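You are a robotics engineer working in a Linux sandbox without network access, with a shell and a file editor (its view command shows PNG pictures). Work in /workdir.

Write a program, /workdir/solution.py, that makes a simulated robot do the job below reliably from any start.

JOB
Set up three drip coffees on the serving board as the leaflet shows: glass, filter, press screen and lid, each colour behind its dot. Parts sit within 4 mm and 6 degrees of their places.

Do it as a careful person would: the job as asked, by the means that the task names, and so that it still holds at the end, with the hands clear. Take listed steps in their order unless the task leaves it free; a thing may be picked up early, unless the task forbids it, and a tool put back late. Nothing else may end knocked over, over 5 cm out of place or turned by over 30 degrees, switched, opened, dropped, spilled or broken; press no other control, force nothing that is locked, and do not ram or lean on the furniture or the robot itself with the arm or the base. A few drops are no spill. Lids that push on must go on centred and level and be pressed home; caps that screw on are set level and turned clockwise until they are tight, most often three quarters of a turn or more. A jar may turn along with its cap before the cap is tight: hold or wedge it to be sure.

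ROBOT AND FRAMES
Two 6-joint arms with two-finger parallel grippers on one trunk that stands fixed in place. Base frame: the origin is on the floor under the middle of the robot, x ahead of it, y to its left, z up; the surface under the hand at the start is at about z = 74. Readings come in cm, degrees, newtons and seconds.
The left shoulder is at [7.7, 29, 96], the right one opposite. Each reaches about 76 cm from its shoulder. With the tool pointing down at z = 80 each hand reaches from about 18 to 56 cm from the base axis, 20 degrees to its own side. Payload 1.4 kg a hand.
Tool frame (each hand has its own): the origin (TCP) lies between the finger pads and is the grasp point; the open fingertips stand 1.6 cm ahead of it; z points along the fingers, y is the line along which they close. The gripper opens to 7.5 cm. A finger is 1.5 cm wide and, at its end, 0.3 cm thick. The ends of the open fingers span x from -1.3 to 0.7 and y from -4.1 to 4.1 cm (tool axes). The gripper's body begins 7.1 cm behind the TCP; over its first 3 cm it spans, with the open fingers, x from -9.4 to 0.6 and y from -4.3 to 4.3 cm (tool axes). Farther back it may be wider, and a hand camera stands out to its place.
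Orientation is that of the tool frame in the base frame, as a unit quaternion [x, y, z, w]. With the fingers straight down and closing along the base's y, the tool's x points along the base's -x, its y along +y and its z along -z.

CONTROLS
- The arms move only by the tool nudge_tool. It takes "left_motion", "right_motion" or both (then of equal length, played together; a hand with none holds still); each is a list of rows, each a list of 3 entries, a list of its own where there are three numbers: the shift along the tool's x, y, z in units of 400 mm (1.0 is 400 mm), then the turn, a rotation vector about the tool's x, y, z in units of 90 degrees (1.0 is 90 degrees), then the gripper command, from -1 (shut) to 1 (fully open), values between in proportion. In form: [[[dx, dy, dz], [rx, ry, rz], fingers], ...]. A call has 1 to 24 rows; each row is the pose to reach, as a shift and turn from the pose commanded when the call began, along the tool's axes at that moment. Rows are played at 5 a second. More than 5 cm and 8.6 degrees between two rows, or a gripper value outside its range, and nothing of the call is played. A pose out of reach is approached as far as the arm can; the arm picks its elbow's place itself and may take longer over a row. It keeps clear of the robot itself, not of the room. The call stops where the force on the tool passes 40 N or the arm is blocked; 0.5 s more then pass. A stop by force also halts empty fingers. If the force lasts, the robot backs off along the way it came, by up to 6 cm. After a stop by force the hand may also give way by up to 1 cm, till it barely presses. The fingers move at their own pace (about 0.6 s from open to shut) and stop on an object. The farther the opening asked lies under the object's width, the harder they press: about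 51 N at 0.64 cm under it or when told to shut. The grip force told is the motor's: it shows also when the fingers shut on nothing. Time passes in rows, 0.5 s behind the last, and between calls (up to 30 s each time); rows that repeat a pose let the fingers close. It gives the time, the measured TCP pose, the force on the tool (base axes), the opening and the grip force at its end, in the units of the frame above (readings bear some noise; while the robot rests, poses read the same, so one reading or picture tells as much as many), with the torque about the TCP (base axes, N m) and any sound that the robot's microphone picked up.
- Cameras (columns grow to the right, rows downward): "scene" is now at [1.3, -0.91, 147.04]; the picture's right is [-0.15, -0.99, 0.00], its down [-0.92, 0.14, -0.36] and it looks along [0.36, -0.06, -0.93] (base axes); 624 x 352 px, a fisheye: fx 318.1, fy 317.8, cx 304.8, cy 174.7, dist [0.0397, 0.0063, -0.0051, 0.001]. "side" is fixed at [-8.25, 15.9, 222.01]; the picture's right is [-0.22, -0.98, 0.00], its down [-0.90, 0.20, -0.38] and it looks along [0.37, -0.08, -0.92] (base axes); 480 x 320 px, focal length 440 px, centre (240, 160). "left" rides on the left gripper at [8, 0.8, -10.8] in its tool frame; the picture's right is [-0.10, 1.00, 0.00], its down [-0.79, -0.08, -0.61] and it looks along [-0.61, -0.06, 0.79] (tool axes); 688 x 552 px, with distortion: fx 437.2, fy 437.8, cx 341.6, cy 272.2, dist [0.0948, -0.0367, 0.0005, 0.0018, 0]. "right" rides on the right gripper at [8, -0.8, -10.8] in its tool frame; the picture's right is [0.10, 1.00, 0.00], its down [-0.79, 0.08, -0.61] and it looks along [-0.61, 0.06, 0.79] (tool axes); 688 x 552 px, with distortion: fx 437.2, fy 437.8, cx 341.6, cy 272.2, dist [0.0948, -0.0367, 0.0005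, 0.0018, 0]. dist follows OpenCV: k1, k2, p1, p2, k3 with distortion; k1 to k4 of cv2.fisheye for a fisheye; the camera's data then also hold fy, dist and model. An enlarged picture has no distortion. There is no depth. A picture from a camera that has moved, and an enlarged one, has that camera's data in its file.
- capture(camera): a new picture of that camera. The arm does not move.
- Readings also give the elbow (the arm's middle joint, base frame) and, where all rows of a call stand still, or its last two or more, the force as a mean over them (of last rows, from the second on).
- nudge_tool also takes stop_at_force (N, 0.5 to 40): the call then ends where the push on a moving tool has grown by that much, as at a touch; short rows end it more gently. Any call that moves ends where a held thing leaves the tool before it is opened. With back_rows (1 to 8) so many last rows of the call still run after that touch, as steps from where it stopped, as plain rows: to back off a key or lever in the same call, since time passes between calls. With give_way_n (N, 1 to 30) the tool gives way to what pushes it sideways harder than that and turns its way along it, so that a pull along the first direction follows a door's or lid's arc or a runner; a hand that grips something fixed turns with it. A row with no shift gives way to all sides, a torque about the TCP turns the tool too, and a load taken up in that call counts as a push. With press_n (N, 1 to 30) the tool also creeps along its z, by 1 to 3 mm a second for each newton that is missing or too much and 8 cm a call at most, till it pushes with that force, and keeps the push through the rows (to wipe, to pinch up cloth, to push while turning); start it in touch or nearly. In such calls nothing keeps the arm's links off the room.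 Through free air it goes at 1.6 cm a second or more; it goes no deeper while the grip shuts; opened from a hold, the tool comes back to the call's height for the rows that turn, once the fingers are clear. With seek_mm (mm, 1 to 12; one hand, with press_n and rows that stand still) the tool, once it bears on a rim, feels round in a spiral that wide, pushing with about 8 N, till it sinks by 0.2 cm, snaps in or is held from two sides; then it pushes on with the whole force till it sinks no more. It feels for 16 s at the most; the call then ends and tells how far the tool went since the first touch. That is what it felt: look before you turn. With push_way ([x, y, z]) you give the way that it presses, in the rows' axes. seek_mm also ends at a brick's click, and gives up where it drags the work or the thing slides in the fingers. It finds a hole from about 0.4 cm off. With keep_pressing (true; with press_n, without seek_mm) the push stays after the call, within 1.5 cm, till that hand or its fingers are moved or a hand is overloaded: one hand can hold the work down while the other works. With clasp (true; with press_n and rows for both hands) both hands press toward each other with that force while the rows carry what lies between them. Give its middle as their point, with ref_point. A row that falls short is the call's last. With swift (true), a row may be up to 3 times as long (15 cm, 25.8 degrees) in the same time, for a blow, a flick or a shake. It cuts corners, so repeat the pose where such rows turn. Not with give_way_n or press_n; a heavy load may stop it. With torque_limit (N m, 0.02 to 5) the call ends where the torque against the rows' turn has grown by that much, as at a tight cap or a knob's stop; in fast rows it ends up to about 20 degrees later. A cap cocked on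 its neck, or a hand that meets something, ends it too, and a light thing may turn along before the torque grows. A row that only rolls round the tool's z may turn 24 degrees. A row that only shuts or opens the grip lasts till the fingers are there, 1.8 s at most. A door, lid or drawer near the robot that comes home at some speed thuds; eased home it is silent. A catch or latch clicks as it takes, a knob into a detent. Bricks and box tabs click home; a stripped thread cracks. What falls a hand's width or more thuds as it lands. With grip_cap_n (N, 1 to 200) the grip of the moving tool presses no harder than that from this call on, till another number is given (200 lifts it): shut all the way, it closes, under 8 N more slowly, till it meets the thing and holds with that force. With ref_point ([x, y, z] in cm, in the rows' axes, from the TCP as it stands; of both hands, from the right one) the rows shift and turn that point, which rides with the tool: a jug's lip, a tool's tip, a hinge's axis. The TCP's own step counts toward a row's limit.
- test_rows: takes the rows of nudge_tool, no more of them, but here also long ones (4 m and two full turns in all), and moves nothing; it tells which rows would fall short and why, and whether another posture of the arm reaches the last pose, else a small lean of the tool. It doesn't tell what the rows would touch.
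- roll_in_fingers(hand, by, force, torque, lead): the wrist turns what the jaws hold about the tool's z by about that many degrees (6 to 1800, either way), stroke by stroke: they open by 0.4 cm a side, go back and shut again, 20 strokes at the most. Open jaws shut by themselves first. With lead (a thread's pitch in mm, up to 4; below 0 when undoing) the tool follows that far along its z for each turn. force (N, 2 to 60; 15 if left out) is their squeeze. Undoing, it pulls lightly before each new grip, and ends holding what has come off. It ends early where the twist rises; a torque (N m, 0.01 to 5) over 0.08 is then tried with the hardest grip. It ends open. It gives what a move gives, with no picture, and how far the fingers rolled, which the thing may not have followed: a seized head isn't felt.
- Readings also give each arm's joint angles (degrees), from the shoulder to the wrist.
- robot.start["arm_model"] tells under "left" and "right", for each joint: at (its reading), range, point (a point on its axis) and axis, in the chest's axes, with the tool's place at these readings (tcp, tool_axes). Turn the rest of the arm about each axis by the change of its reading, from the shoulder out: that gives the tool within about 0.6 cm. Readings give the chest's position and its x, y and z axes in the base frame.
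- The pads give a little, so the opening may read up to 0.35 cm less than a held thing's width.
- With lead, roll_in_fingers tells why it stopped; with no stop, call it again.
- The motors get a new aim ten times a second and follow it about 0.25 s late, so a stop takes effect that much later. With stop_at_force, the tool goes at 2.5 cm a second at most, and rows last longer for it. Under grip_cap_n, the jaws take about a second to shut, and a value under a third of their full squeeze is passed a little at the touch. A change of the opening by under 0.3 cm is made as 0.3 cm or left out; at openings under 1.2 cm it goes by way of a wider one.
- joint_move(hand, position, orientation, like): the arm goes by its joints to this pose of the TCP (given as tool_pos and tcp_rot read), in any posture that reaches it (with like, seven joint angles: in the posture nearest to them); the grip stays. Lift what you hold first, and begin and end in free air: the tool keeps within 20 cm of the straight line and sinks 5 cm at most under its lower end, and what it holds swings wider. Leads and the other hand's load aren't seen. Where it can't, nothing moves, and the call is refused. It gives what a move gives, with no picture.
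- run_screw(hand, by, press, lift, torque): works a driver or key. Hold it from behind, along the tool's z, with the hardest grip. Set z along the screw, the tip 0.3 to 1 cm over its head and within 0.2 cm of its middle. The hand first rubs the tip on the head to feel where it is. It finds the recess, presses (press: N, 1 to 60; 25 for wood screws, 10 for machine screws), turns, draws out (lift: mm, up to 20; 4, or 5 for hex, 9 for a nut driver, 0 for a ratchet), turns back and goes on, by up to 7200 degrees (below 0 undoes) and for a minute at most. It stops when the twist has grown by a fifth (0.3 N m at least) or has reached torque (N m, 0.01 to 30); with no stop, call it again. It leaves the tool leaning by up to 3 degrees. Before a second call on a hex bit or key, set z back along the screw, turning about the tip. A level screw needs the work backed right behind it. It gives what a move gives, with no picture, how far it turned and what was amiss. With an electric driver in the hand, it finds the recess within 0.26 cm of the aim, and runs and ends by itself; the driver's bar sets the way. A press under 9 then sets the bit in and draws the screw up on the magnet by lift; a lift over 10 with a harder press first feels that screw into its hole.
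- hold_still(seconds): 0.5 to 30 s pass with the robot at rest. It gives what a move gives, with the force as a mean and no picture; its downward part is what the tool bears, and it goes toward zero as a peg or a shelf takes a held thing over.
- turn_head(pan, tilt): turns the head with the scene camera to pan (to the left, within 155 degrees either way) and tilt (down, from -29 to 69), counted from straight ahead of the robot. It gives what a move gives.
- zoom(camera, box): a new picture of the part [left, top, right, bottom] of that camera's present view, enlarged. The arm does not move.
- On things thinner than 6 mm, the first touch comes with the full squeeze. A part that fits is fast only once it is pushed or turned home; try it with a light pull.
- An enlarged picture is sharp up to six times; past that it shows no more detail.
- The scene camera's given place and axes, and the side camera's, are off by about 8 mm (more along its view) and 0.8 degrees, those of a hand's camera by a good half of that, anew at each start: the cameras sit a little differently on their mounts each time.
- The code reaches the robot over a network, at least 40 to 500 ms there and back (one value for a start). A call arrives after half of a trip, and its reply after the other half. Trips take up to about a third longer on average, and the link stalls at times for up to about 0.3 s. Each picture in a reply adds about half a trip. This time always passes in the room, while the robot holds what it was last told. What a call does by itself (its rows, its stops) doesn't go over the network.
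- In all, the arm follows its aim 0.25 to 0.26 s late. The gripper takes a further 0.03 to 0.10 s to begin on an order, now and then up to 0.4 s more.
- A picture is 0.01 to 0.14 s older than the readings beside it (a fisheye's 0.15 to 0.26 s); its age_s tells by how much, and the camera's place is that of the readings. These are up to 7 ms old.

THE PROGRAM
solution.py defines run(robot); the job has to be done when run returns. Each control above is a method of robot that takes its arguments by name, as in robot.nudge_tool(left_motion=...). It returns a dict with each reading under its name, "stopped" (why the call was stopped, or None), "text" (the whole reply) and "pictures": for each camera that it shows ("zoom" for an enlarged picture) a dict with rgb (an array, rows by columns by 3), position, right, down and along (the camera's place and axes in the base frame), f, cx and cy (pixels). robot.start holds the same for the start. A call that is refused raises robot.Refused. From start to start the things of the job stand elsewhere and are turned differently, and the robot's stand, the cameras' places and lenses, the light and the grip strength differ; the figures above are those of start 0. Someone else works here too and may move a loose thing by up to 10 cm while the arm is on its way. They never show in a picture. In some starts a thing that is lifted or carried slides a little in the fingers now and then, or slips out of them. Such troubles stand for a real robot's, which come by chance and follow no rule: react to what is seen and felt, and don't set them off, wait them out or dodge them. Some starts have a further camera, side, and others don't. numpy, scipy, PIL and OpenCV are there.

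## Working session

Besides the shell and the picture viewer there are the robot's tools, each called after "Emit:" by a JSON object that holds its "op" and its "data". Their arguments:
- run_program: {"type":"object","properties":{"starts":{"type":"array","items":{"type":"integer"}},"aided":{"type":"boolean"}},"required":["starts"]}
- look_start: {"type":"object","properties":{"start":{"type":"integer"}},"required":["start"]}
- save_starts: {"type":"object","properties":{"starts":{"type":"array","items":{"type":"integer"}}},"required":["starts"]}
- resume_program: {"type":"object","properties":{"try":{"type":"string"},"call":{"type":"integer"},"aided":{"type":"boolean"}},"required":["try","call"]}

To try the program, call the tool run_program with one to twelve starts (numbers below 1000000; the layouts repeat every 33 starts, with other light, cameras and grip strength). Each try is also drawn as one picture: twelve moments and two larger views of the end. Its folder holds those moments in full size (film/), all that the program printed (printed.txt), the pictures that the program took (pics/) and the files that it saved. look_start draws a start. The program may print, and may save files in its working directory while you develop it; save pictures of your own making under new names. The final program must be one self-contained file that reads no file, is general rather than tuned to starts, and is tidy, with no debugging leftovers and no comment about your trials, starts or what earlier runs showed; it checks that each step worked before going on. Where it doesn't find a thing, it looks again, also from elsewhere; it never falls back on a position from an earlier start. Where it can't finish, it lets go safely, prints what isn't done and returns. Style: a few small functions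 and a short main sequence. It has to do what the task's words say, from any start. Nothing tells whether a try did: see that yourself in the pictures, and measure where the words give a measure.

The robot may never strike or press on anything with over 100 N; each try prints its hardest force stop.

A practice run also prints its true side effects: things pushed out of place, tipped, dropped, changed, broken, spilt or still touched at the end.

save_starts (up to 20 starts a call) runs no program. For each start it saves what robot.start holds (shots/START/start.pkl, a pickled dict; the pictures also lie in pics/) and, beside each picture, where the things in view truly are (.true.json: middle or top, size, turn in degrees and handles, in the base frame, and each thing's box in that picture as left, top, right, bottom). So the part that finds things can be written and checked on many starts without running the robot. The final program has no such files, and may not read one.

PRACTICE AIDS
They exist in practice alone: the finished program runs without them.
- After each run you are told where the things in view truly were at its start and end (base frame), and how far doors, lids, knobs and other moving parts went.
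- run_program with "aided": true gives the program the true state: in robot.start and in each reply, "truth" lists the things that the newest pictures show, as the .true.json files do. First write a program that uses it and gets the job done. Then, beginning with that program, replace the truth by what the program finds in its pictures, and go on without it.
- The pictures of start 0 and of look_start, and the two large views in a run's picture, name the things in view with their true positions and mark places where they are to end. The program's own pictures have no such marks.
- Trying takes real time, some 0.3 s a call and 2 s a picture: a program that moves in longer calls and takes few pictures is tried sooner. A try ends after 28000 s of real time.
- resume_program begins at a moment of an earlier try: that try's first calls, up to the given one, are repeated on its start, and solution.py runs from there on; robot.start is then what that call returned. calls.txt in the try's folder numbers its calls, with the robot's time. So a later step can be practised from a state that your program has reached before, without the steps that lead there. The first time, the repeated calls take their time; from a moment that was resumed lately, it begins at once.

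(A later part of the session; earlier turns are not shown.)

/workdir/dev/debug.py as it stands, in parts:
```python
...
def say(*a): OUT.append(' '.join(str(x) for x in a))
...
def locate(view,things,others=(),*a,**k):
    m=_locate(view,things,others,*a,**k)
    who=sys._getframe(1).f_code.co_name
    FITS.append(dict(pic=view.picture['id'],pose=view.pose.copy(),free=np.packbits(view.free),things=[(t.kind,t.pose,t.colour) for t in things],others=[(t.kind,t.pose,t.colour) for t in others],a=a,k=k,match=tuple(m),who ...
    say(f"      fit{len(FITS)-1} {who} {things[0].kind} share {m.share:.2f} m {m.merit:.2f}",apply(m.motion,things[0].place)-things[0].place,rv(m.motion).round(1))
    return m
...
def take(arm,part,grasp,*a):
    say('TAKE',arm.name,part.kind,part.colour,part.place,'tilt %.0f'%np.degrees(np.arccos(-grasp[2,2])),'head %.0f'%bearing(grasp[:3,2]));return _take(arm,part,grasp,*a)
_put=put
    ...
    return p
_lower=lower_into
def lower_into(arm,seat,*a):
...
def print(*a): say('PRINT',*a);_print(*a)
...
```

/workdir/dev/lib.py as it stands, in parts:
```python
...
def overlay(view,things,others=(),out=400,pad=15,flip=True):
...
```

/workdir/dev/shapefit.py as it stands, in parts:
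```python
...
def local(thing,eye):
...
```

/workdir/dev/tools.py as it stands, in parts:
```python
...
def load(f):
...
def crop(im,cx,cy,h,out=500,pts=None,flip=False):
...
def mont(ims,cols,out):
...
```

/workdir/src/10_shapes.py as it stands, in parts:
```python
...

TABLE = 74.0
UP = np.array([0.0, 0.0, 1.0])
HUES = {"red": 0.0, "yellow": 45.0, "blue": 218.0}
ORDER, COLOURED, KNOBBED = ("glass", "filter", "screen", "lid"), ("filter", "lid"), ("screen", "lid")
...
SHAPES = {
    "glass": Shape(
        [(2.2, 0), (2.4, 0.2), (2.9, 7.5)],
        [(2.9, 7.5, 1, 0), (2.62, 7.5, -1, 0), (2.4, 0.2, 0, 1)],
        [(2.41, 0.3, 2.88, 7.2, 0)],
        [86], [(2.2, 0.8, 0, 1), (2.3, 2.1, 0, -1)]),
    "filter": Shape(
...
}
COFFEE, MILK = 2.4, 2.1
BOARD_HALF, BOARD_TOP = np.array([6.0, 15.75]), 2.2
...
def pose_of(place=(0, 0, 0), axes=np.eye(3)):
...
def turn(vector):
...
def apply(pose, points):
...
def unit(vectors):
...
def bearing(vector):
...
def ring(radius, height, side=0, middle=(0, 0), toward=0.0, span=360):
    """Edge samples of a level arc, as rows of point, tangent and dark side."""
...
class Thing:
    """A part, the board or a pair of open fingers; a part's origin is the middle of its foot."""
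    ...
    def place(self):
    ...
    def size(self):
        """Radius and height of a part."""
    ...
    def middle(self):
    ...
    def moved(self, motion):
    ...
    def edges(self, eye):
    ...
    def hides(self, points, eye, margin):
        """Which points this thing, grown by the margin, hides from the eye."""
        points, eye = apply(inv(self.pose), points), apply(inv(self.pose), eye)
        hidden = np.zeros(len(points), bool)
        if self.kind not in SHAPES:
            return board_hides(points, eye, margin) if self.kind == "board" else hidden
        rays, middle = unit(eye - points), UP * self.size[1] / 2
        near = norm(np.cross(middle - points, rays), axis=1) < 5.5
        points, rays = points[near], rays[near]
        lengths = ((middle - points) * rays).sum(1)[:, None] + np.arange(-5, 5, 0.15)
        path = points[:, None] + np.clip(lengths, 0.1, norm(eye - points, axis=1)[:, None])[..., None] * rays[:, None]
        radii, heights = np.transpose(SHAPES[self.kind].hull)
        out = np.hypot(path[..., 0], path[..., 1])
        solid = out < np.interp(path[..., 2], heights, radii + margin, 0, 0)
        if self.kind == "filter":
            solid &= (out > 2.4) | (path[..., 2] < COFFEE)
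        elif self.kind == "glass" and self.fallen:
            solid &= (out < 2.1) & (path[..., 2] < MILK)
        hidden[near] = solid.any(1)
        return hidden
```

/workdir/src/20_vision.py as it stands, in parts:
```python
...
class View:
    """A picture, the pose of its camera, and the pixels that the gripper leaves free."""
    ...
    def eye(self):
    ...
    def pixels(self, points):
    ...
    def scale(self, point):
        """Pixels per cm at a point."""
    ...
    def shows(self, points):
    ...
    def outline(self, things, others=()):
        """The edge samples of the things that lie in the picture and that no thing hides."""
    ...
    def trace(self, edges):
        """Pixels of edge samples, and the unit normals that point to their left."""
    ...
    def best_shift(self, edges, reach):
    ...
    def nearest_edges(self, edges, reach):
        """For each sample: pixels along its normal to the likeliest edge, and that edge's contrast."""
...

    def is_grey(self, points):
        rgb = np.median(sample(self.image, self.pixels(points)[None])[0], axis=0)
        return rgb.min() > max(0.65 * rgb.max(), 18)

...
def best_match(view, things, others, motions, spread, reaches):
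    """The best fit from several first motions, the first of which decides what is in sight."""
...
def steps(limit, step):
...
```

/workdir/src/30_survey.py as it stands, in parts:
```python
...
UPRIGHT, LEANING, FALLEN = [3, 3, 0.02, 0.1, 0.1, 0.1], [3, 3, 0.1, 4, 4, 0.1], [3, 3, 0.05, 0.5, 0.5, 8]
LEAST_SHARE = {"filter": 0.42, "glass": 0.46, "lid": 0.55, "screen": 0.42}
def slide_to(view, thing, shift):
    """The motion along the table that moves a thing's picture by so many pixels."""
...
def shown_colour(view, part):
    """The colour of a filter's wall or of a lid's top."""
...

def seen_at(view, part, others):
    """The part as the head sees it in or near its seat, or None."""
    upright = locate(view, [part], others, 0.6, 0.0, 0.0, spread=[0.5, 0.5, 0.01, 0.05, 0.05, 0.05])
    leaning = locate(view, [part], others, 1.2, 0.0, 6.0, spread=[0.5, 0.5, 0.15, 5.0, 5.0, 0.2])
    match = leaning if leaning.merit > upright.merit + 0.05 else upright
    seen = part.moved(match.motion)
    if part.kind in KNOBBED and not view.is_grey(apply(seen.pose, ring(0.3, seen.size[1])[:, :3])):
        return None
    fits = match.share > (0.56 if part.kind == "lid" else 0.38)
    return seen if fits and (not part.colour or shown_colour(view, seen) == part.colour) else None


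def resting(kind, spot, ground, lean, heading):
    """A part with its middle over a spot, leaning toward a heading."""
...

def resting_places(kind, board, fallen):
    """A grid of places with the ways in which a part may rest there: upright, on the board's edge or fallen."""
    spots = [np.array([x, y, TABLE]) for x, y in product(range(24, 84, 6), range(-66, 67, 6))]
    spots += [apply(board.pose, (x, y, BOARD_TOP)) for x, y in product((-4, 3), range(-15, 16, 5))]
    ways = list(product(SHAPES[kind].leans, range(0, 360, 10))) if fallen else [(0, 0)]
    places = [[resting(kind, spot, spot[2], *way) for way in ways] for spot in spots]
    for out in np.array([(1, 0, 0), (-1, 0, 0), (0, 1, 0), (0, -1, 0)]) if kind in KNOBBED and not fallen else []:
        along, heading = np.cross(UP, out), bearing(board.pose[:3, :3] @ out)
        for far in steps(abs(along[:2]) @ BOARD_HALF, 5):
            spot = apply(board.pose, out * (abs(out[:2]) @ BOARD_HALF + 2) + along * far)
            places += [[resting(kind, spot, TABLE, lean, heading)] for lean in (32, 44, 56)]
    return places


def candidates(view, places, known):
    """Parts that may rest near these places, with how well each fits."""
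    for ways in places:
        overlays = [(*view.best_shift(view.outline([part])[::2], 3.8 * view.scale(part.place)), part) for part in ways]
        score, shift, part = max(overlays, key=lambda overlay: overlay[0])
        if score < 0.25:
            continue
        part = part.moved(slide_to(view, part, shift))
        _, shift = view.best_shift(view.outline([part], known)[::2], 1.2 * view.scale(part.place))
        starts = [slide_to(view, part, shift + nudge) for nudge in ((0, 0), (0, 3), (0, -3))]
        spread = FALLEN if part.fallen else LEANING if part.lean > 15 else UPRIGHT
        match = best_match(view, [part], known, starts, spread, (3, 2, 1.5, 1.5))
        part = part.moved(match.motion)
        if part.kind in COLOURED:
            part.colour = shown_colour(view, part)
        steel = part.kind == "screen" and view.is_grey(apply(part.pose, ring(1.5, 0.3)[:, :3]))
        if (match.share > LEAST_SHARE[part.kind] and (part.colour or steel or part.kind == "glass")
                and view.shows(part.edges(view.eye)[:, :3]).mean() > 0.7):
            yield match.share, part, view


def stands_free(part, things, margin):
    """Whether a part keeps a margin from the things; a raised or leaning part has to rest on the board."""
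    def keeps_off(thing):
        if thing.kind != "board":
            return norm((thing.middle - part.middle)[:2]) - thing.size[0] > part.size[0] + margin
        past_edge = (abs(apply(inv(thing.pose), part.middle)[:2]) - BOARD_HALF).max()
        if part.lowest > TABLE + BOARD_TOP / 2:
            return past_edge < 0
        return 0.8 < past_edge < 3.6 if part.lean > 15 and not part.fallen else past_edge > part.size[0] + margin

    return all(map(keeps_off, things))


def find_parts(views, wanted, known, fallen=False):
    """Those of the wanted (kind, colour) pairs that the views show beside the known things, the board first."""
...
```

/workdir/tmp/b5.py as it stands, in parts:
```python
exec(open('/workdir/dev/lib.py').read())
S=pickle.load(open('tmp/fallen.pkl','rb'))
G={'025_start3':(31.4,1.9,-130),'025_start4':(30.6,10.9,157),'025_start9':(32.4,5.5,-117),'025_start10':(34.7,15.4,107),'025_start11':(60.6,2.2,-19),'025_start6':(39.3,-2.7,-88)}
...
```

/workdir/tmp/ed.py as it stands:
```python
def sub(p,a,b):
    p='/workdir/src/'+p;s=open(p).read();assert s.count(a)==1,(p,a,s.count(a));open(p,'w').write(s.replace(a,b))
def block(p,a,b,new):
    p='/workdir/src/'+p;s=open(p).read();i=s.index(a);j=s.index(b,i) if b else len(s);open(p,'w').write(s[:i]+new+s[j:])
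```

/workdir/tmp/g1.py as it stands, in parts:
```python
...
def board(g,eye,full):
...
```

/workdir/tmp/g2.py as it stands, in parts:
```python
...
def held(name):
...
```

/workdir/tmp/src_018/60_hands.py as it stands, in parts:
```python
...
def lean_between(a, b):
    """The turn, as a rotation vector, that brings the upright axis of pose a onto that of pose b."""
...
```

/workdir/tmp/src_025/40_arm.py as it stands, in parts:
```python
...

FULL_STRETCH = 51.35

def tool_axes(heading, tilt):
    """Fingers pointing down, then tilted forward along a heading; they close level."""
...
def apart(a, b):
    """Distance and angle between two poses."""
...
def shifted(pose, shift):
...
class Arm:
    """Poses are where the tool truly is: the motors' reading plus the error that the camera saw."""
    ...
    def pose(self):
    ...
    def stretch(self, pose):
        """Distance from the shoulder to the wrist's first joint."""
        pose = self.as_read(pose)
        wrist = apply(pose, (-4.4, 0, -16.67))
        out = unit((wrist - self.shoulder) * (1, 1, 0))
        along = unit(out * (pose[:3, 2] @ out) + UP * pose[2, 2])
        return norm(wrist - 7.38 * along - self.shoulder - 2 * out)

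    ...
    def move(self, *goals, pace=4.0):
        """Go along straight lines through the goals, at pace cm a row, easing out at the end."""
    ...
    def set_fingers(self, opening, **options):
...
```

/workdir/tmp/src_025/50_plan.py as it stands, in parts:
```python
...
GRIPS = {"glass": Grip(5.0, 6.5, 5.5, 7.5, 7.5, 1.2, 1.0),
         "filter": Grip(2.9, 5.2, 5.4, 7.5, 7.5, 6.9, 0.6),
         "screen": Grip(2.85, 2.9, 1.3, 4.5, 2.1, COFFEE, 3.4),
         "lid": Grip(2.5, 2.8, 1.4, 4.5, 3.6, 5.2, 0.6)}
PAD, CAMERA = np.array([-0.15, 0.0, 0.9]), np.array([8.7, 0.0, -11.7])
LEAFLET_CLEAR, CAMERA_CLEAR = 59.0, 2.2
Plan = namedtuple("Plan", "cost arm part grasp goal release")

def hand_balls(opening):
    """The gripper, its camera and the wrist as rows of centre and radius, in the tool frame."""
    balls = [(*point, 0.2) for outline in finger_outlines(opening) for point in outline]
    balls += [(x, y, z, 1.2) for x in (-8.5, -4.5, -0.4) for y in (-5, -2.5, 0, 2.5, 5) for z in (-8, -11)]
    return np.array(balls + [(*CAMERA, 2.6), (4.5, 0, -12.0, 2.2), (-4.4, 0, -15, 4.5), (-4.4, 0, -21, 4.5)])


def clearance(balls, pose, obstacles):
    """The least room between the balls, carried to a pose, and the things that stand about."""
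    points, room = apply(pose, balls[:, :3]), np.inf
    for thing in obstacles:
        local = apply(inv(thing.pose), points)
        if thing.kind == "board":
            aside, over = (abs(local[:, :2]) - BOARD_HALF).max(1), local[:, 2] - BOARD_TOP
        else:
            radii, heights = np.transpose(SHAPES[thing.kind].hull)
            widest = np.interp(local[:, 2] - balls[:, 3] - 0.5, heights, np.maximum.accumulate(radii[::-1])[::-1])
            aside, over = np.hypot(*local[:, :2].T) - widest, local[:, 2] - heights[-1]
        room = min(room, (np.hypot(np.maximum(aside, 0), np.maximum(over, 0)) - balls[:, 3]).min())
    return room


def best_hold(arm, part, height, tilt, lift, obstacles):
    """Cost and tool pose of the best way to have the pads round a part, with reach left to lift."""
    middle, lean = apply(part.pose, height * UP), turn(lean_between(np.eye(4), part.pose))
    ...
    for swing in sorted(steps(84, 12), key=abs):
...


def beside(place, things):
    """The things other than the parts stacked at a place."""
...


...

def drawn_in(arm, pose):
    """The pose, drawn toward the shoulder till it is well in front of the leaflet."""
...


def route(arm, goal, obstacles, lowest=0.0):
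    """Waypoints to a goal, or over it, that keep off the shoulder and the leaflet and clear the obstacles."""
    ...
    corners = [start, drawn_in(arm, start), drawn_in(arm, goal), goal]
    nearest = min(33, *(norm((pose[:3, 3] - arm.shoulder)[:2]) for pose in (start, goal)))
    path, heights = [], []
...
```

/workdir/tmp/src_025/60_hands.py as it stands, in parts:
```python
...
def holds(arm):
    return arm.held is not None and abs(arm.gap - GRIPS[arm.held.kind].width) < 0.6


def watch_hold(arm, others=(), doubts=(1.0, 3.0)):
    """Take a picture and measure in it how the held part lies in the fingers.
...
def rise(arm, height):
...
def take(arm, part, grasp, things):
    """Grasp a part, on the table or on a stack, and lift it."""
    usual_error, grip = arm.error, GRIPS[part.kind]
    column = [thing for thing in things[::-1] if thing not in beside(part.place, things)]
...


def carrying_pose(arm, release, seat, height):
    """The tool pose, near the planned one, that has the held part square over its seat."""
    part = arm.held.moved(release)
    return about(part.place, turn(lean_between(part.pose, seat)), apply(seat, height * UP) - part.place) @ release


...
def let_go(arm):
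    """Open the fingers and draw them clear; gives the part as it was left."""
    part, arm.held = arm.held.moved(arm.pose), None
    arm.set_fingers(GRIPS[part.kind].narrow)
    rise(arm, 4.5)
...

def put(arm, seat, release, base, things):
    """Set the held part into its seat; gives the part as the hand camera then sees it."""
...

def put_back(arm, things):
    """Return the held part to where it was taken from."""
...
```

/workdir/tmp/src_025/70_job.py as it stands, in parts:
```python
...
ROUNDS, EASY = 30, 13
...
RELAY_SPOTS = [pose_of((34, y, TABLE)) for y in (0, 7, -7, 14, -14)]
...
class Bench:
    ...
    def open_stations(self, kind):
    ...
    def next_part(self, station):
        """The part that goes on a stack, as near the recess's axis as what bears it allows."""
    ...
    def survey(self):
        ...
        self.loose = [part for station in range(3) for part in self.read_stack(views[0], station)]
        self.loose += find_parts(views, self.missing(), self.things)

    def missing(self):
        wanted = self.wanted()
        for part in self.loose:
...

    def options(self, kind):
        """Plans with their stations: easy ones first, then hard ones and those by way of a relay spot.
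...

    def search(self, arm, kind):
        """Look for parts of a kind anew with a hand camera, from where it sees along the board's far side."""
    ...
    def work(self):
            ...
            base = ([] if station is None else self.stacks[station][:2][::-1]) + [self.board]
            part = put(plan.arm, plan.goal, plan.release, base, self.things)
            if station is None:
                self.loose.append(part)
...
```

View /workdir/tmp/m.png

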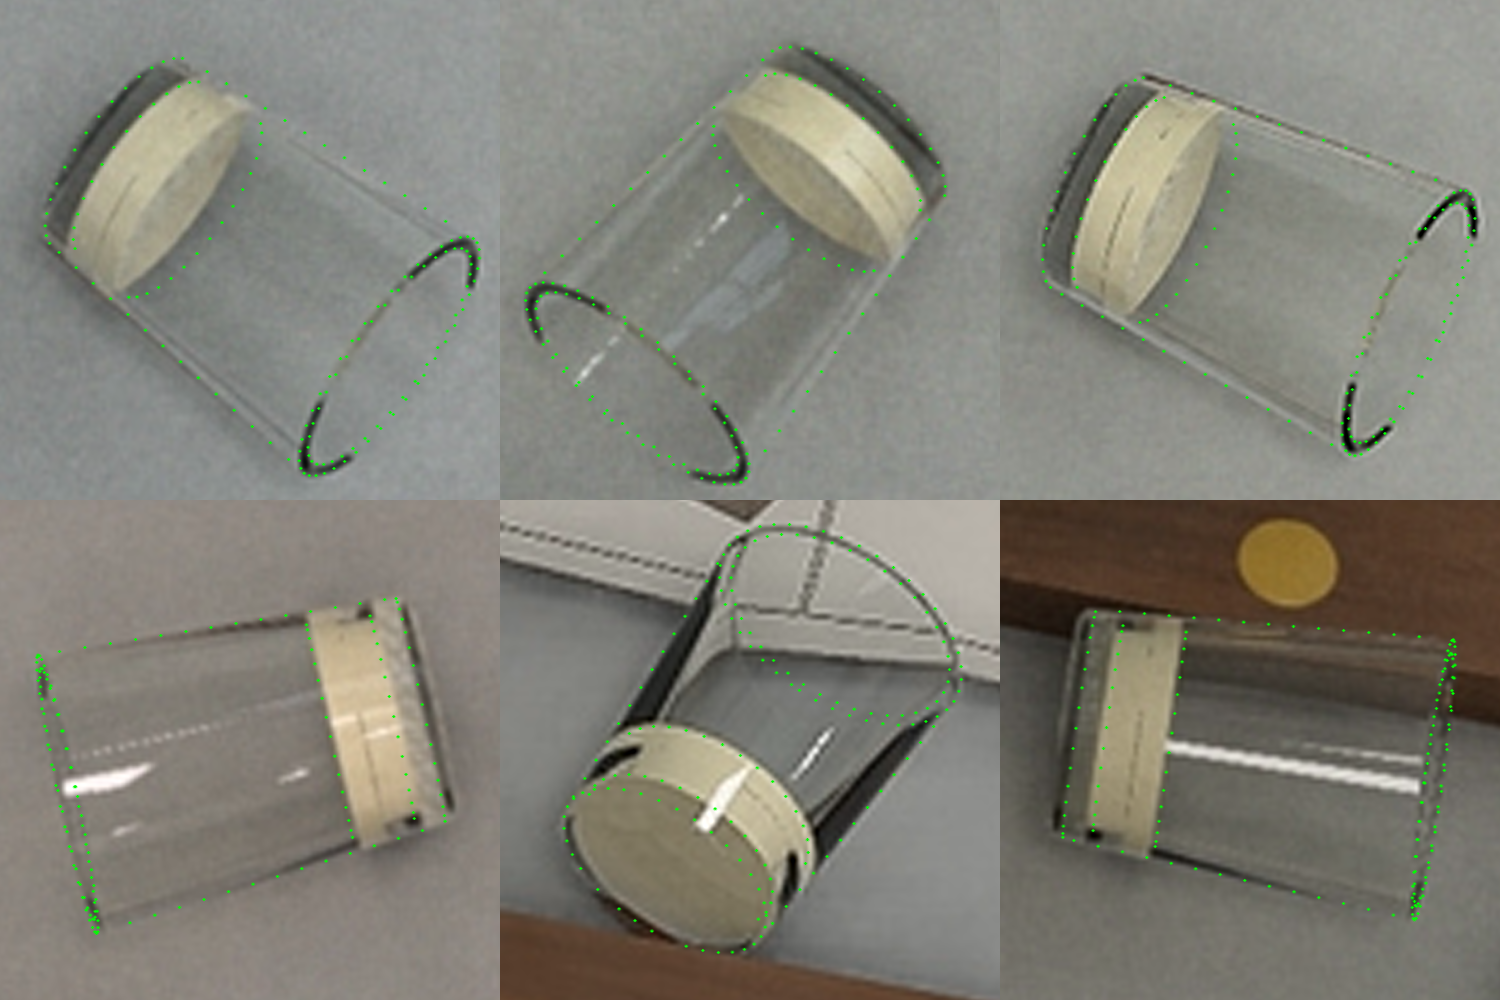

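```bash
cd /workdir; python3 - <<'E'
exec(open('tmp/ed.py').read())
sub('10_shapes.py','(2.3, 2.1, 0, -1)','(2.2, 1.95, 0, -1)')
sub('10_shapes.py','COFFEE, MILK = 2.4, 2.1','COFFEE, MILK = 2.4, 1.95')
sub('20_vision.py','''    def is_grey(self, points):''','''    def even_share(self, edges):
        """The share of an outline that lies on edges, among its stretches of the worst direction."""
        (offsets, contrast), (_, normals) = self.nearest_edges(edges, 1.5), self.trace(edges)
        hits = contrast / (contrast + 0.05) * np.exp(-offsets ** 2)
        return np.linalg.eigvals(np.linalg.pinv(normals.T @ normals) @ (normals.T * hits @ normals)).real.min()

    def is_grey(self, points):''')
p='30_survey.py'
sub(p,'''def seen_at(view''','''def shows_knob(view, part):
    return view.is_grey(apply(part.pose, ring(0.3, part.size[1])[:, :3]))


def seen_at(view''')
sub(p,'''not view.is_grey(apply(seen.pose, ring(0.3, seen.size[1])[:, :3])):''','not shows_knob(view, seen):')
block(p,'def resting_places','def stands_free','''def resting_places(kind, board, fallen):
    """A grid of places with the ways in which a part may rest there: upright, on the board's edge or fallen."""
    spots = [np.array([x, y, TABLE]) for x, y in product(range(24, 84, 6), range(-66, 67, 6))]
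    spots += [apply(board.pose, (x, y, BOARD_TOP)) for x, y in product((-4, 3), range(-15, 16, 5))]
    if fallen:
        return [[resting(kind, spot, spot[2], *way) for way in product(SHAPES[kind].leans, range(0, 360, 10))]
                for spot in spots if spot[0] < LEAFLET_CLEAR + 4]
    places = [[resting(kind, spot, spot[2], 0, 0)] for spot in spots]
    for out in np.array([(1, 0, 0), (-1, 0, 0), (0, 1, 0), (0, -1, 0)]) if kind in KNOBBED else []:
        along, heading = np.cross(UP, out), bearing(board.pose[:3, :3] @ out)
        for far in steps(abs(along[:2]) @ BOARD_HALF, 5):
            spot = apply(board.pose, out * (abs(out[:2]) @ BOARD_HALF + 2) + along * far)
            places.append([resting(kind, spot, TABLE, lean, heading) for lean in (32, 44, 56)])
    return places


def rough_places(view, places):
    """For each place the few ways of resting whose outline finds edges near by, moved onto them."""
    for ways in places:
        overlays = [(*view.best_shift(view.outline([part])[::2], 3.8 * view.scale(part.place)), part) for part in ways]
        for score, shift, part in sorted(overlays, key=lambda overlay: -overlay[0])[:3]:
            if score > 0.25:
                yield part.moved(slide_to(view, part, shift))


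def candidates(view, places, known):
    """Parts that may rest near these places, with how well each fits."""
    for part in rough_places(view, places):
        _, shift = view.best_shift(view.outline([part], known)[::2], 1.2 * view.scale(part.place))
        starts = [slide_to(view, part, shift + nudge) for nudge in ((0, 0), (0, 3), (0, -3))]
        spread = FALLEN if part.fallen else LEANING if part.lean > 15 else UPRIGHT
        match = best_match(view, [part], known, starts, spread, (3, 2, 1.5, 1.5))
        part = part.moved(match.motion)
        if match.share < LEAST_SHARE[part.kind] or view.shows(part.edges(view.eye)[:, :3]).mean() < 0.7:
            continue
        part.colour = shown_colour(view, part) if part.kind in COLOURED else ""
        if (part.kind == "screen" and not view.is_grey(apply(part.pose, ring(1.5, 0.3)[:, :3]))
                or part.kind == "lid" and not (part.fallen or shows_knob(view, part))):
            continue
        share = view.even_share(view.outline([part])) if part.fallen else match.share
        if share > 0.33:
            yield share, part, view


''')
sub('50_plan.py','LEAFLET_CLEAR, CAMERA_CLEAR = 59.0, 2.2','CAMERA_CLEAR = 2.2')
sub('10_shapes.py','TABLE = 74.0','TABLE, LEAFLET_CLEAR = 74.0, 59.0')
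E
cat > tmp/b4.py <<'E'
exec(open('/workdir/dev/lib.py').read())
from multiprocessing import Pool
import time
S=pickle.load(open('tmp/fallen.pkl','rb'))
def one(d):
    s=S[d];c=s['c'];kind=s['kind'];vs=[View(*v) for v in s['views']];known=[Thing(*t) for t in s['known']];t0=time.time()
    up=[t for t in find_parts(vs,[(kind,col if kind in COLOURED else '') for col in HUES],known)]
    places=resting_places(kind,known[0],True)
    oc=[abs(v.pixels([w[0].middle for w in places])/v.free.shape[::-1]-0.5).max(1) for v in vs];opt=[]
    for k,v in enumerate(vs): opt+=candidates(v,compress(places,(np.argmin(oc,0)==k)&(oc[k]<0.5)),known)
    R=sorted([(sh,p,v) for sh,p,v in opt if stands_free(p,known,-1.2) and len(v.outline([p],known))>0.5*len(v.outline([p])) and (p.colour or kind not in COLOURED)],key=lambda r:-r[0])
    T=[r for r in R if norm(r[1].middle-c)<2.5];Fa=[r for r in R if norm(r[1].middle-c)>=2.5]
    f=lambda r:f'{r[0]:.2f}@{r[1].middle[0]:.0f},{r[1].middle[1]:.0f},{bearing(r[1].pose[:3,2]):.0f}'
    print(d,kind,'%.0fs'%(time.time()-t0),'up',[round(t.lean) for t in up],'true',[f(r) for r in T[:3]],'false',[f(r) for r in Fa[:3]],flush=True)
    v=T[0][2] if T else min(vs,key=lambda v:abs(v.pixels(c)/v.free.shape[::-1]-.5).max())
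    u=v.pixels(c);e=v.pixels(v.outline([T[0][1]],known)[:,:3]) if T else u[None]
    im=crop(v.picture['rgb'],*u,6*v.scale(c),260,e[::2],False);cv2.putText(im,d,(3,14),0,0.5,(0,0,255),1);return im
cv2.setNumThreads(1)
with Pool(2) as P: mont(P.map(one,[d for d in S if len(sys.argv)<2 or d in sys.argv],1),5,'tmp/m.png')
E
timeout 500 python3 tmp/b4.py
```

```text
025_start2 glass 17s up [] true [] false []
025_start3 glass 18s up [] true ['0.47@31,2,-130', '0.47@31,2,-130', '0.47@31,2,-130'] false []
025_start4 glass 18s up [] true ['0.48@31,11,157', '0.48@31,11,157', '0.48@31,11,157'] false []
025_start6 glass 18s up [] true [] false []
025_start9 glass 17s up [] true ['0.47@32,5,-117', '0.47@32,5,-117', '0.47@32,5,-117'] false []
025_start10 glass 17s up [] true [] false []
024_start5 glass 17s up [] true ['0.51@43,45,179', '0.51@43,45,179'] false []
025_start11 glass 17s up [] true [] false []
025_start0 filter 19s up [] true ['0.72@60,38,46', '0.72@60,38,46', '0.72@60,38,46'] false []
025_start7 filter 18s up [] true ['0.44@43,21,145', '0.44@43,21,145', '0.42@43,21,142'] false []
024_start17 screen 11s up [] true ['0.52@50,-13,-94', '0.52@50,-13,-94', '0.51@50,-13,-93'] false []
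024_start15 screen 12s up [] true ['0.46@38,16,-8', '0.44@38,16,-11', '0.43@38,16,-3'] false ['0.34@19,-49,94']
024_start30 screen 11s up [] true ['0.47@49,-24,11', '0.44@49,-24,-2', '0.44@49,-24,-5'] false []
024_start27 screen 11s up [43] true [] false []
024_start31 lid 24s up [] true ['0.61@50,-44,108', '0.61@50,-44,108', '0.61@50,-44,108'] false []
```

View /workdir/tmp/m.png

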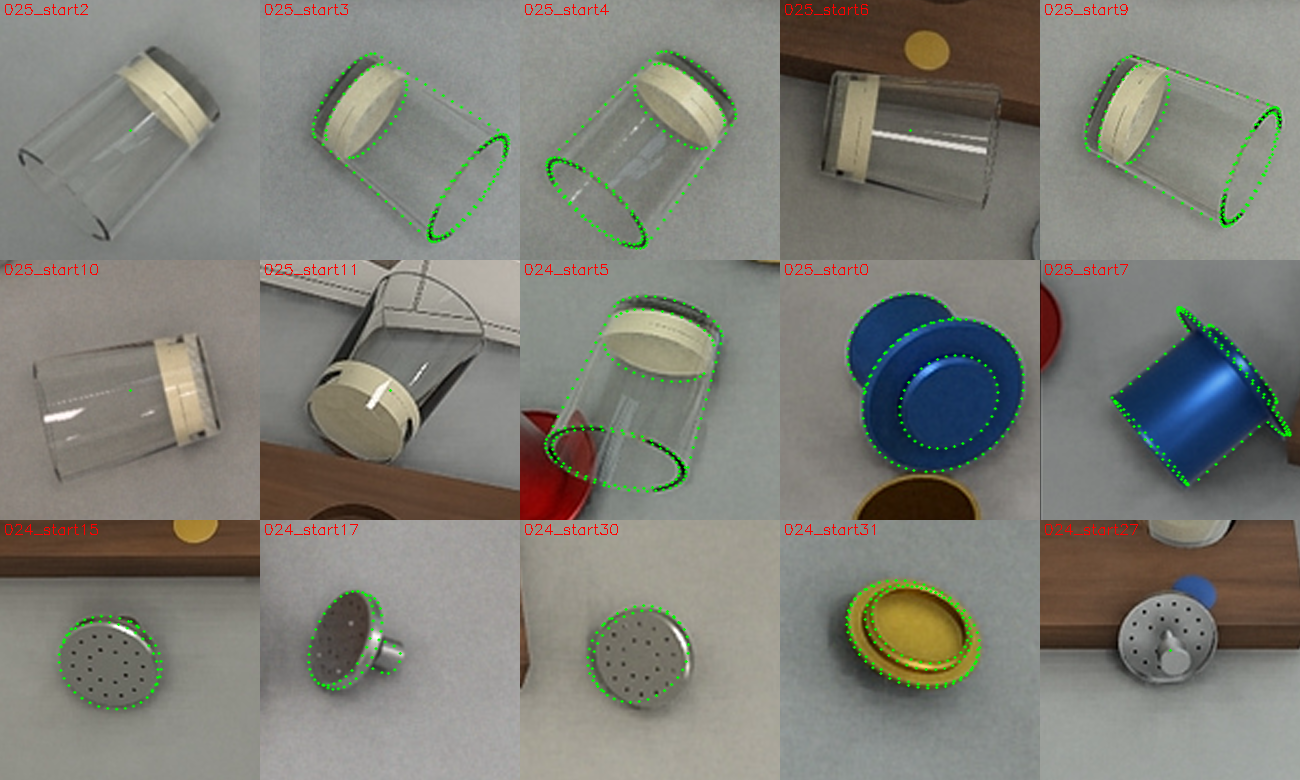

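```bash
cd /workdir; python3 - <<'E'
exec(open('tmp/ed.py').read())
p='30_survey.py'
block(p,'''        if match.share < LEAST_SHARE''','def stands_free','''        share = view.even_share(view.outline([part], known)) if part.fallen else match.share
        if share > (0.31 if part.fallen else LEAST_SHARE[part.kind]):
            part.colour = shown_colour(view, part) if part.kind in COLOURED else ""
            steel = part.kind != "screen" or view.is_grey(apply(part.pose, ring(1.5, 0.3)[:, :3]))
            knob = part.kind != "lid" or part.fallen or shows_knob(view, part)
            if steel and knob and view.shows(part.edges(view.eye)[:, :3]).mean() > 0.7:
                yield share, part, view


''')
sub('20_vision.py','''worst direction."""
''','''worst direction."""
        if len(edges) < 12:
            return 0.0
''')
E
timeout 500 python3 tmp/b4.py
```

```text
025_start2 glass 18s up [] true ['0.38@29,30,156'] false []
025_start3 glass 18s up [] true ['0.47@31,2,-130', '0.47@31,2,-130', '0.47@31,2,-130'] false []
025_start4 glass 18s up [] true ['0.48@31,11,157', '0.48@31,11,157', '0.48@31,11,157'] false []
025_start6 glass 18s up [] true ['0.35@39,-3,-88', '0.35@39,-3,-88', '0.35@39,-3,-88'] false ['0.32@39,5,97']
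025_start10 glass 17s up [] true ['0.37@35,15,107', '0.35@35,15,107', '0.35@35,15,107'] false []
025_start9 glass 18s up [] true ['0.47@32,5,-117', '0.47@32,5,-117', '0.47@32,5,-117'] false ['0.32@67,-2,-91']
024_start5 glass 17s up [] true ['0.51@43,45,179', '0.51@43,45,179', '0.43@43,45,177'] false []
025_start11 glass 18s up [] true ['0.39@61,2,-20', '0.39@61,2,-20', '0.33@61,2,-16'] false []
025_start7 filter 20s up [] true ['0.44@43,21,145', '0.44@43,21,145', '0.42@43,21,142'] false []
025_start0 filter 20s up [] true ['0.72@60,38,46', '0.72@60,38,46', '0.72@60,38,46'] false []
024_start17 screen 13s up [] true ['0.52@50,-13,-94', '0.52@50,-13,-94', '0.51@50,-13,-93'] false []
024_start15 screen 13s up [] true ['0.46@38,16,-8', '0.44@38,16,-11', '0.43@38,16,-3'] false ['0.36@43,-70,53', '0.34@19,-49,94', '0.32@26,-48,83']
024_start30 screen 13s up [] true ['0.47@49,-24,11', '0.44@49,-24,-2', '0.44@49,-24,-5'] false ['0.35@19,49,-90']
024_start27 screen 13s up [43] true [] false []
024_start31 lid 27s up [] true ['0.61@50,-44,108', '0.61@50,-44,108', '0.61@50,-44,108'] false []
```

```bash
cd /workdir; python3 - <<'E'
exec(open('tmp/ed.py').read())
sub('10_shapes.py','solid &= (out < 2.1) & (path[..., 2] < MILK)','solid &= points[:, 2:] > MILK')
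sub('10_shapes.py','COFFEE, MILK = 2.4, 1.95','COFFEE, MILK = 2.4, 2.0')
sub('30_survey.py','(0.31 if part.fallen','(0.35 if part.fallen')
E
timeout 500 python3 tmp/b4.py 025_start2 025_start3 025_start4 025_start6 025_start9 025_start10 025_start11 024_start5
```

```text
025_start2 glass 20s up [] true ['0.38@29,30,156'] false []
025_start3 glass 21s up [] true ['0.47@31,2,-130', '0.47@31,2,-130'] false []
025_start4 glass 22s up [] true ['0.48@31,11,157', '0.48@31,11,157', '0.48@31,11,157'] false []
025_start6 glass 23s up [] true ['0.52@39,-3,-89', '0.52@39,-3,-89', '0.51@39,-3,-89'] false []
025_start10 glass 21s up [] true ['0.59@35,15,107', '0.57@35,15,107', '0.57@35,15,107'] false []
025_start9 glass 22s up [] true ['0.47@32,5,-117', '0.47@32,5,-117', '0.47@32,5,-117'] false []
024_start5 glass 20s up [] true ['0.51@43,45,179', '0.43@43,45,177'] false []
025_start11 glass 21s up [] true ['0.42@61,2,-20', '0.42@61,2,-20', '0.38@61,2,-16'] false []
```

```bash
cd /workdir; python3 - <<'E'
exec(open('tmp/ed.py').read())
p='50_plan.py'
sub(p,'''PAD, CAMERA =''','''# For a fallen part: the height of the grasp, the gap read there, and a lean from which it drops onto its foot.
FALLEN_GRIPS = {"glass": (5.0, 5.5, 20), "filter": (4.2, 5.4, 35), "screen": (0.35, 4.6, 45), "lid": (0.7, 5.8, 60)}
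PAD, CAMERA =''')
sub(p,'''def hand_balls(''','''def grip_of(part):
    grip, (height, width, _) = GRIPS[part.kind], FALLEN_GRIPS[part.kind]
    return grip._replace(height=height, width=width, wide=7.5, narrow=7.5) if part.fallen else grip


def hand_balls(''')
sub(p,'''            aside, over = np.hypot(*local[:, :2].T) - widest, local[:, 2] - heights[-1]
''','''            aside = np.hypot(*local[:, :2].T) - widest
            over = np.maximum(local[:, 2] - heights[-1], TABLE - thing.place[2] - local[:, 2])
''')
block(p,'def best_hold','def beside','''def strain(arm, pose, lift, balls, obstacles):
    """What speaks against a tool pose: little room, and little reach left to lift."""
    stretch = arm.stretch(shifted(pose, lift * UP))
    if stretch > FULL_STRETCH or apply(pose, CAMERA)[2] < TABLE + CAMERA_CLEAR - 0.2:
        return np.inf
    room = clearance(balls, pose, obstacles)
    return 4 * max(2.5 - room, 0) ** 2 + 1.5 * max(stretch - 48.5, 0) ** 2 if room > 0.3 else np.inf


def best_hold(arm, part, height, tilt, lift, obstacles):
    """Cost and tool pose of the best way to have the pads round a standing part."""
    middle, lean = apply(part.pose, height * UP), turn(lean_between(np.eye(4), part.pose))
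    radial, balls, best = bearing(middle - arm.shoulder), hand_balls(GRIPS[part.kind].narrow), (np.inf, None)
    for swing in sorted(steps(84, 12), key=abs):
        if abs(swing) / 12 > best[0]:
            break
        axes = lean @ tool_axes(radial + swing, tilt)
        pose = pose_of(middle - axes @ PAD, axes)
        best = min(best, (abs(swing) / 12 + strain(arm, pose, lift, balls, obstacles), pose), key=lambda hold: hold[0])
    return best


''')
sub(p,'''def drawn_in(''','''def holds_at(arm, point, orientations, obstacles):
    """Costs and tool poses with the open pads round a point, for the orientations that the wrist can take."""
    for axes in orientations:
        pose = pose_of(point - axes @ PAD, axes)
        out = unit((apply(pose, WRIST) - arm.shoulder) * (1, 1, 0))
        untwisted = axes[:, 1] @ np.cross(UP, out)
        cost = 3 * (1 - untwisted) + strain(arm, pose, 1.5, hand_balls(7.5), obstacles)
        if untwisted > -0.25 and axes[:, 2] @ out > -0.35 and cost < np.inf:
            yield cost, pose


def rightings(arm, part, spot, obstacles):
    """The ways to swing a fallen part onto its foot at a spot or, at a cost, to lay it there foot away."""
    (height, _, safe_lean), top, out = FALLEN_GRIPS[part.kind], part.pose[:3, 2], unit(spot - arm.shoulder)
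    tilts = range(-40, 51, 10)
    across = [turn(roll * top) @ tool_axes(bearing(top) + flip, tilt)
              for roll, flip, tilt in product((0, 15, -15), (0, 180), tilts)]
    level = [tool_axes(bearing(out) + swing, tilt) for swing, tilt in product(steps(90, 30), tilts)]
    for (taking, grasp), (giving, release) in product(holds_at(arm, apply(part.pose, height * UP), across, obstacles),
                                                      holds_at(arm, spot + 3 * UP, level, obstacles)):
        goal = part.moved(release @ inv(grasp))
        drop = (TABLE + 0.1 - goal.lowest) * UP
        turned = abs(goal.lean - SHAPES[part.kind].leans[0]) < 6 and bearing_gap(goal.pose[:3, 2], out) > 115
        if goal.lean < safe_lean or turned:
            cost = taking + giving + 3 * abs(grasp[2, 1]) + (20 if turned else goal.lean / 5)
            yield Plan(cost, arm, part, grasp, shifted(goal.pose, drop), shifted(release, drop))


def drawn_in(''')
sub(p,'bearing_gap(goal.pose[:3, 2], out) > 115','unit(goal.pose[:2, 2]) @ unit(out[:2]) < -0.4')
sub(p,'''    nearest = min(33''','''    if apart(start, goal)[1] > 100:
        middle = (corners[1] + corners[2])[:3, 3] / 2
        corners.insert(2, pose_of(middle, tool_axes(bearing(middle - arm.shoulder), 15)))
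    nearest = min(33''')
p='40_arm.py'
sub(p,'FULL_STRETCH = 51.35','FULL_STRETCH, WRIST = 51.35, (-4.4, 0, -16.67)')
sub(p,'apply(pose, (-4.4, 0, -16.67))','apply(pose, WRIST)')
p='60_hands.py'
sub(p,'abs(arm.gap - GRIPS[arm.held.kind].width)','abs(arm.gap - grip_of(arm.held).width)')
sub(p,'usual_error, grip = arm.error, GRIPS[part.kind]','usual_error, grip = arm.error, grip_of(part)')
sub(p,'arm.set_fingers(GRIPS[part.kind].narrow)','arm.set_fingers(grip_of(part).narrow)')
sub(p,'apply(seat, height * UP) - part.place) @ release','seat[:3, 3] + height * UP - part.place) @ release')
block(p,'def put_back',None,'''def set_down(arm, place, release, things):
    """Leave the held part at a place that asks for no lining up."""
    rise(arm, 4)
    arm.move(*route(arm, carrying_pose(arm, release, place, 4), things))
    arm.move(*[carrying_pose(arm, release, place, height) for height in (2, 0.1)], pace=0.8)
    return let_go(arm)


def put_back(arm, things):
    """Return the held part to where it was taken from."""
    with suppress(Setback):
        watch_hold(arm, things)
    usual_error, (place, grasp, arm.error) = arm.error, arm.source
    set_down(arm, place, grasp, things)
    arm.error = usual_error
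''')
p='70_job.py'
sub(p,'''        self.loose += find_parts(views, self.missing(), self.things)
''','''        self.loose += find_parts(views, self.missing(), self.things)
        if self.misses:
            self.loose += find_parts(views, self.missing(), self.things, fallen=True)
''')
block(p,'    def options(self, kind):','    def search','''    def relays(self, part, goal):
        """Costs and plans that bring a part to a free spot from which it is easy to place, or stand it up there."""
        others = [thing for thing in self.things if thing is not part]
        for spot in RELAY_SPOTS:
            resting = Thing(part.kind, spot)
            if not stands_free(resting, others, 2.0):
                continue
            onward = min([plan.cost for plan in self.plans(resting, goal)], default=np.inf)
            plans = (self.plans(part, spot) if not part.fallen else
                     [plan for arm in self.arms for plan in rightings(arm, part, resting.place, others)])
            yield from ((plan.cost + onward + 3, plan, None) for plan in plans if onward < EASY or part.fallen)

    def options(self, kind):
        """Plans with their stations: easy ones first, then hard ones and those by way of a relay spot.

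        Far stations come before near ones. After misses chance has a say, so that other plans get a turn.
        """
        def ranked(options):
            return [option[1:] for option in sorted(options, key=lambda option: option[0]
                                                    + self.chance.uniform(0, 2 * max(self.misses - 1, 0)))]

        jobs = [(part, self.next_part(station).pose, station)
                for station in self.open_stations(kind)
                for part in self.loose if part.kind == kind and part.colour in ("", self.colours[station])]
        direct = [(plan.cost - 1.3 * abs(goal[1, 3] - 50 * np.sign(part.place[1] - self.board.place[1])), plan, station)
                  for part, goal, station in jobs if not part.fallen for plan in self.plans(part, goal)]
        yield from ranked(option for option in direct if option[1].cost < EASY)
        yield from ranked([(plan.cost, plan, station) for _, plan, station in direct if plan.cost >= EASY]
                          + [option for part, goal, _ in jobs for option in self.relays(part, goal)])

''')
sub(p,'''            yield from ((plan.cost + onward + 3, plan, None) for plan in plans if onward < EASY or part.fallen)
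''','''            if onward < EASY or part.fallen:
                yield from ((plan.cost + min(onward, EASY) + 3, plan, None) for plan in plans)
''')
sub(p,'''            part = put(plan.arm, plan.goal, plan.release, base, self.things)
''','''            part = (set_down(plan.arm, plan.goal, plan.release, self.things) if plan.part.fallen
                    else put(plan.arm, plan.goal, plan.release, base, self.things))
''')
E
python3 - <<'E'
s=open('/workdir/dev/debug.py').read()
s=s.replace("(t.kind,t.pose,t.colour)","(t.kind,t.pose,t.colour,t.fallen)")
s=s.replace("say('TAKE',arm.name,part.kind,part.colour,part.place,","say('TAKE',arm.name,part.kind,part.colour,part.place,'FALLEN %.0f to %.0f'%(part.lean,bearing(part.pose[:3,2])) if part.fallen else '',")
s=s.replace("_lower=lower_into","""_sd=set_down
def set_down(arm,place,release,*a):
    say('SETDOWN',place[:3,3],'lean %.0f'%Thing('glass',place).lean,'tilt %.0f'%np.degrees(np.arccos(-release[2,2])),'head %.0f'%bearing(release[:3,2]),'y %.0f'%bearing(release[:3,1]));return _sd(arm,place,release,*a)
_lower=lower_into""")
open('/workdir/dev/debug.py','w').write(s)
E
./build.sh; cat > tmp/b6.py <<'E'
exec(open('/workdir/dev/lib.py').read())
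import time
S=pickle.load(open('tmp/fallen.pkl','rb'))
class R: start=pickle.load(open('shots/0/start.pkl','rb'))
arms=[Arm(R,'left'),Arm(R,'right')]
H={'025_start2':156,'025_start3':-130,'025_start4':157,'025_start6':-89,'025_start10':107,'025_start9':-117,'024_start5':179,'025_start11':-20,'025_start7':145,'025_start0':46,'024_start17':-94,'024_start15':-8,'024_start30':-20,'024_start31':108}
for d,h in H.items():
    s=S[d];known=[Thing(*t) for t in s['known']];p=resting(s['kind'],s['c'],74,SHAPES[s['kind']].leans[-1],h);t0=time.time()
    P=sorted([pl for sp in RELAY_SPOTS if stands_free(Thing(p.kind,sp),known,2.0) for a in arms for pl in rightings(a,p,sp[:3,3],known)],key=lambda x:x.cost)
    f=lambda m:'t%.0f z%.0f y%.0f'%(np.degrees(np.arccos(-m[2,2])),bearing(m[:3,2]),bearing(m[:3,1]))
    print(d,s['kind'],s['c'][:2],h,len(P),'%.1fs'%(time.time()-t0),[(round(x.cost,1),x.arm.name,f(x.grasp),f(x.release),round(Thing('glass',x.goal).lean),x.goal[:2,3].round()) for x in P[:1]])
E
python3 tmp/b6.py
```

```text
025_start2 glass [29.1 30.4] 156 626 0.4s [(np.float64(3.1), 'left', 't50 z-24 y66', 't30 z81 y-9', 6, array([34.,  6.]))]
025_start3 glass [31.9  2.6] -130 1174 0.7s [(np.float64(2.1), 'right', 't50 z50 y140', 't30 z-81 y-171', 6, array([34., -6.]))]
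025_start4 glass [31.2 11. ] 157 1539 0.7s [(np.float64(2.3), 'left', 't50 z-23 y67', 't30 z81 y-9', 6, array([34.,  6.]))]
025_start6 glass [39.5 -2.7] -89 27 0.1s [(np.float64(30.4), 'right', 't33 z68 y-178', 't40 z-43 y-133', 16, array([33.,  1.]))]
025_start10 glass [35.3 15.4] 107 389 0.5s [(np.float64(17.6), 'left', 't30 z-73 y17', 't40 z60 y-30', 16, array([33., 13.]))]
025_start9 glass [32.6  5.9] -117 1122 0.7s [(np.float64(2.2), 'right', 't50 z63 y153', 't30 z-81 y-171', 6, array([34., -6.]))]
024_start5 glass [42.9 44.9] 179 0 0.4s []
025_start11 glass [59.6  2.1] -20 0 0.2s []
025_start7 filter [43. 22.] 145 477 0.4s [(np.float64(5.4), 'left', 't52 z-20 y58', 't40 z60 y-30', 13, array([34., 13.]))]
025_start0 filter [58.6 38.2] 46 0 0.3s []
024_start17 screen [ 50.  -14.2] -94 466 0.4s [(np.float64(12.1), 'right', 't30 z86 y-4', 't50 z58 y148', 43, array([34., 14.]))]
024_start15 screen [38.3 15.2] -8 34 0.6s [(np.float64(24.1), 'right', 't23 z16 y-106', 't20 z-150 y120', 123, array([ 34., -14.]))]
024_start30 screen [ 48.8 -24.8] -20 0 0.5s []
024_start31 lid [ 49.8 -44.5] 108 204 0.5s [(np.float64(20.9), 'right', 't40 z-57 y33', 't0 z39 y129', 140, array([34., -7.]))]
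```

```bash
cd /workdir; python3 - <<'E'
exec(open('tmp/ed.py').read())
p='50_plan.py'
sub(p,'unit(goal.pose[:2, 2]) @ unit(out[:2]) < -0.4','goal.pose[:2, 2] @ out[:2] < 0.15')
sub(p,'unit(spot - arm.shoulder)','unit((spot - arm.shoulder)[:2])')
sub(p,'@ out[:2] <','@ out <')
sub(p,'to lay it there foot away','to lay it there the better way round')
E
python3 tmp/b6.py | cut -c1-200; python3 - <<'E'
exec(open('/workdir/dev/lib.py').read())
S=pickle.load(open('tmp/fallen.pkl','rb'))
for d in ('024_start5','025_start6','025_start0'): print([(t[0],t[1][:2,3].round(1).tolist()) for t in S[d]['known']])
E
```

```text
025_start2 glass [29.1 30.4] 156 781 0.4s [(np.float64(3.1), 'left', 't50 z-24 y66', 't30 z81 y-9', 6, array([34.,  6.]))]
025_start3 glass [31.9  2.6] -130 1689 0.6s [(np.float64(2.1), 'right', 't50 z50 y140', 't30 z-81 y-171', 6, array([34., -6.]))]
025_start4 glass [31.2 11. ] 157 2036 0.7s [(np.float64(2.3), 'left', 't50 z-23 y67', 't30 z81 y-9', 6, array([34.,  6.]))]
025_start6 glass [39.5 -2.7] -89 45 0.1s [(np.float64(30.4), 'right', 't33 z68 y-178', 't40 z-43 y-133', 16, array([33.,  1.]))]
025_start10 glass [35.3 15.4] 107 633 0.5s [(np.float64(17.6), 'left', 't30 z-73 y17', 't40 z60 y-30', 16, array([33., 13.]))]
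025_start9 glass [32.6  5.9] -117 1636 0.7s [(np.float64(2.2), 'right', 't50 z63 y153', 't30 z-81 y-171', 6, array([34., -6.]))]
024_start5 glass [42.9 44.9] 179 0 0.3s []
025_start11 glass [59.6  2.1] -20 40 0.2s [(np.float64(25.3), 'left', 't40 z-20 y70', 't40 z43 y133', 86, array([30., -3.]))]
025_start7 filter [43. 22.] 145 592 0.4s [(np.float64(5.4), 'left', 't52 z-20 y58', 't40 z60 y-30', 13, array([34., 13.]))]
025_start0 filter [58.6 38.2] 46 64 0.3s [(np.float64(24.5), 'left', 't20 z46 y136', 't20 z37 y127', 103, array([31., -9.]))]
024_start17 screen [ 50.  -14.2] -94 616 0.4s [(np.float64(12.1), 'right', 't30 z86 y-4', 't50 z58 y148', 43, array([34., 14.]))]
024_start15 screen [38.3 15.2] -8 249 0.5s [(np.float64(23.1), 'left', 't10 z-8 y82', 't10 z-120 y-30', 123, array([34., 14.]))]
024_start30 screen [ 48.8 -24.8] -20 155 0.4s [(np.float64(29.3), 'right', 't17 z103 y62', 't10 z120 y30', 123, array([ 34., -14.]))]
024_start31 lid [ 49.8 -44.5] 108 423 0.5s [(np.float64(20.9), 'right', 't40 z-57 y33', 't0 z39 y129', 140, array([34., -7.]))]
[('board', [53.6, 7.3]), ('glass', [54.3, 7.2]), ('glass', [54.4, -3.4]), ('filter', [55.0, 41.8]), ('filter', [72.6, 48.9]), ('filter', [38.9, 51.2]), ('lid', [67.8, -27.4]), ('lid', [51.2, -40.1]), ('lid', [50.7, -28.3]), ('screen', [40.2, -23.7]), ('screen', [65.0, -17.2]), ('screen', [48.9, -13.2])]
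[('board', [48.3, -2.8]), ('filter', [52.5, 44.8]), ('filter', [57.8, 30.6]), ('filter', [38.6, 35.7]), ('glass', [37.7, 10.8]), ('glass', [49.8, 18.7]), ('lid', [45.4, -37.7]), ('lid', [34.7, -46.2]), ('lid', [53.9, -48.6]), ('screen', [44.3, -23.7]), ('screen', [62.2, -28.9]), ('screen', [36.3, -11.5])]
[('board', [49.5, 1.6]), ('glass', [50.1, 11.9]), ('glass', [50.2, 1.7]), ('glass', [50.1, -9.0]), ('filter', [49.6, 34.0]), ('filter', [36.4, 45.6]), ('lid', [47.9, -29.1]), ('lid', [36.1, -42.1]), ('lid', [48.3, -46.8]), ('screen', [37.9, -29.8]), ('screen', [52.8, -19.7]), ('screen', [37.3, -19.3])]
```

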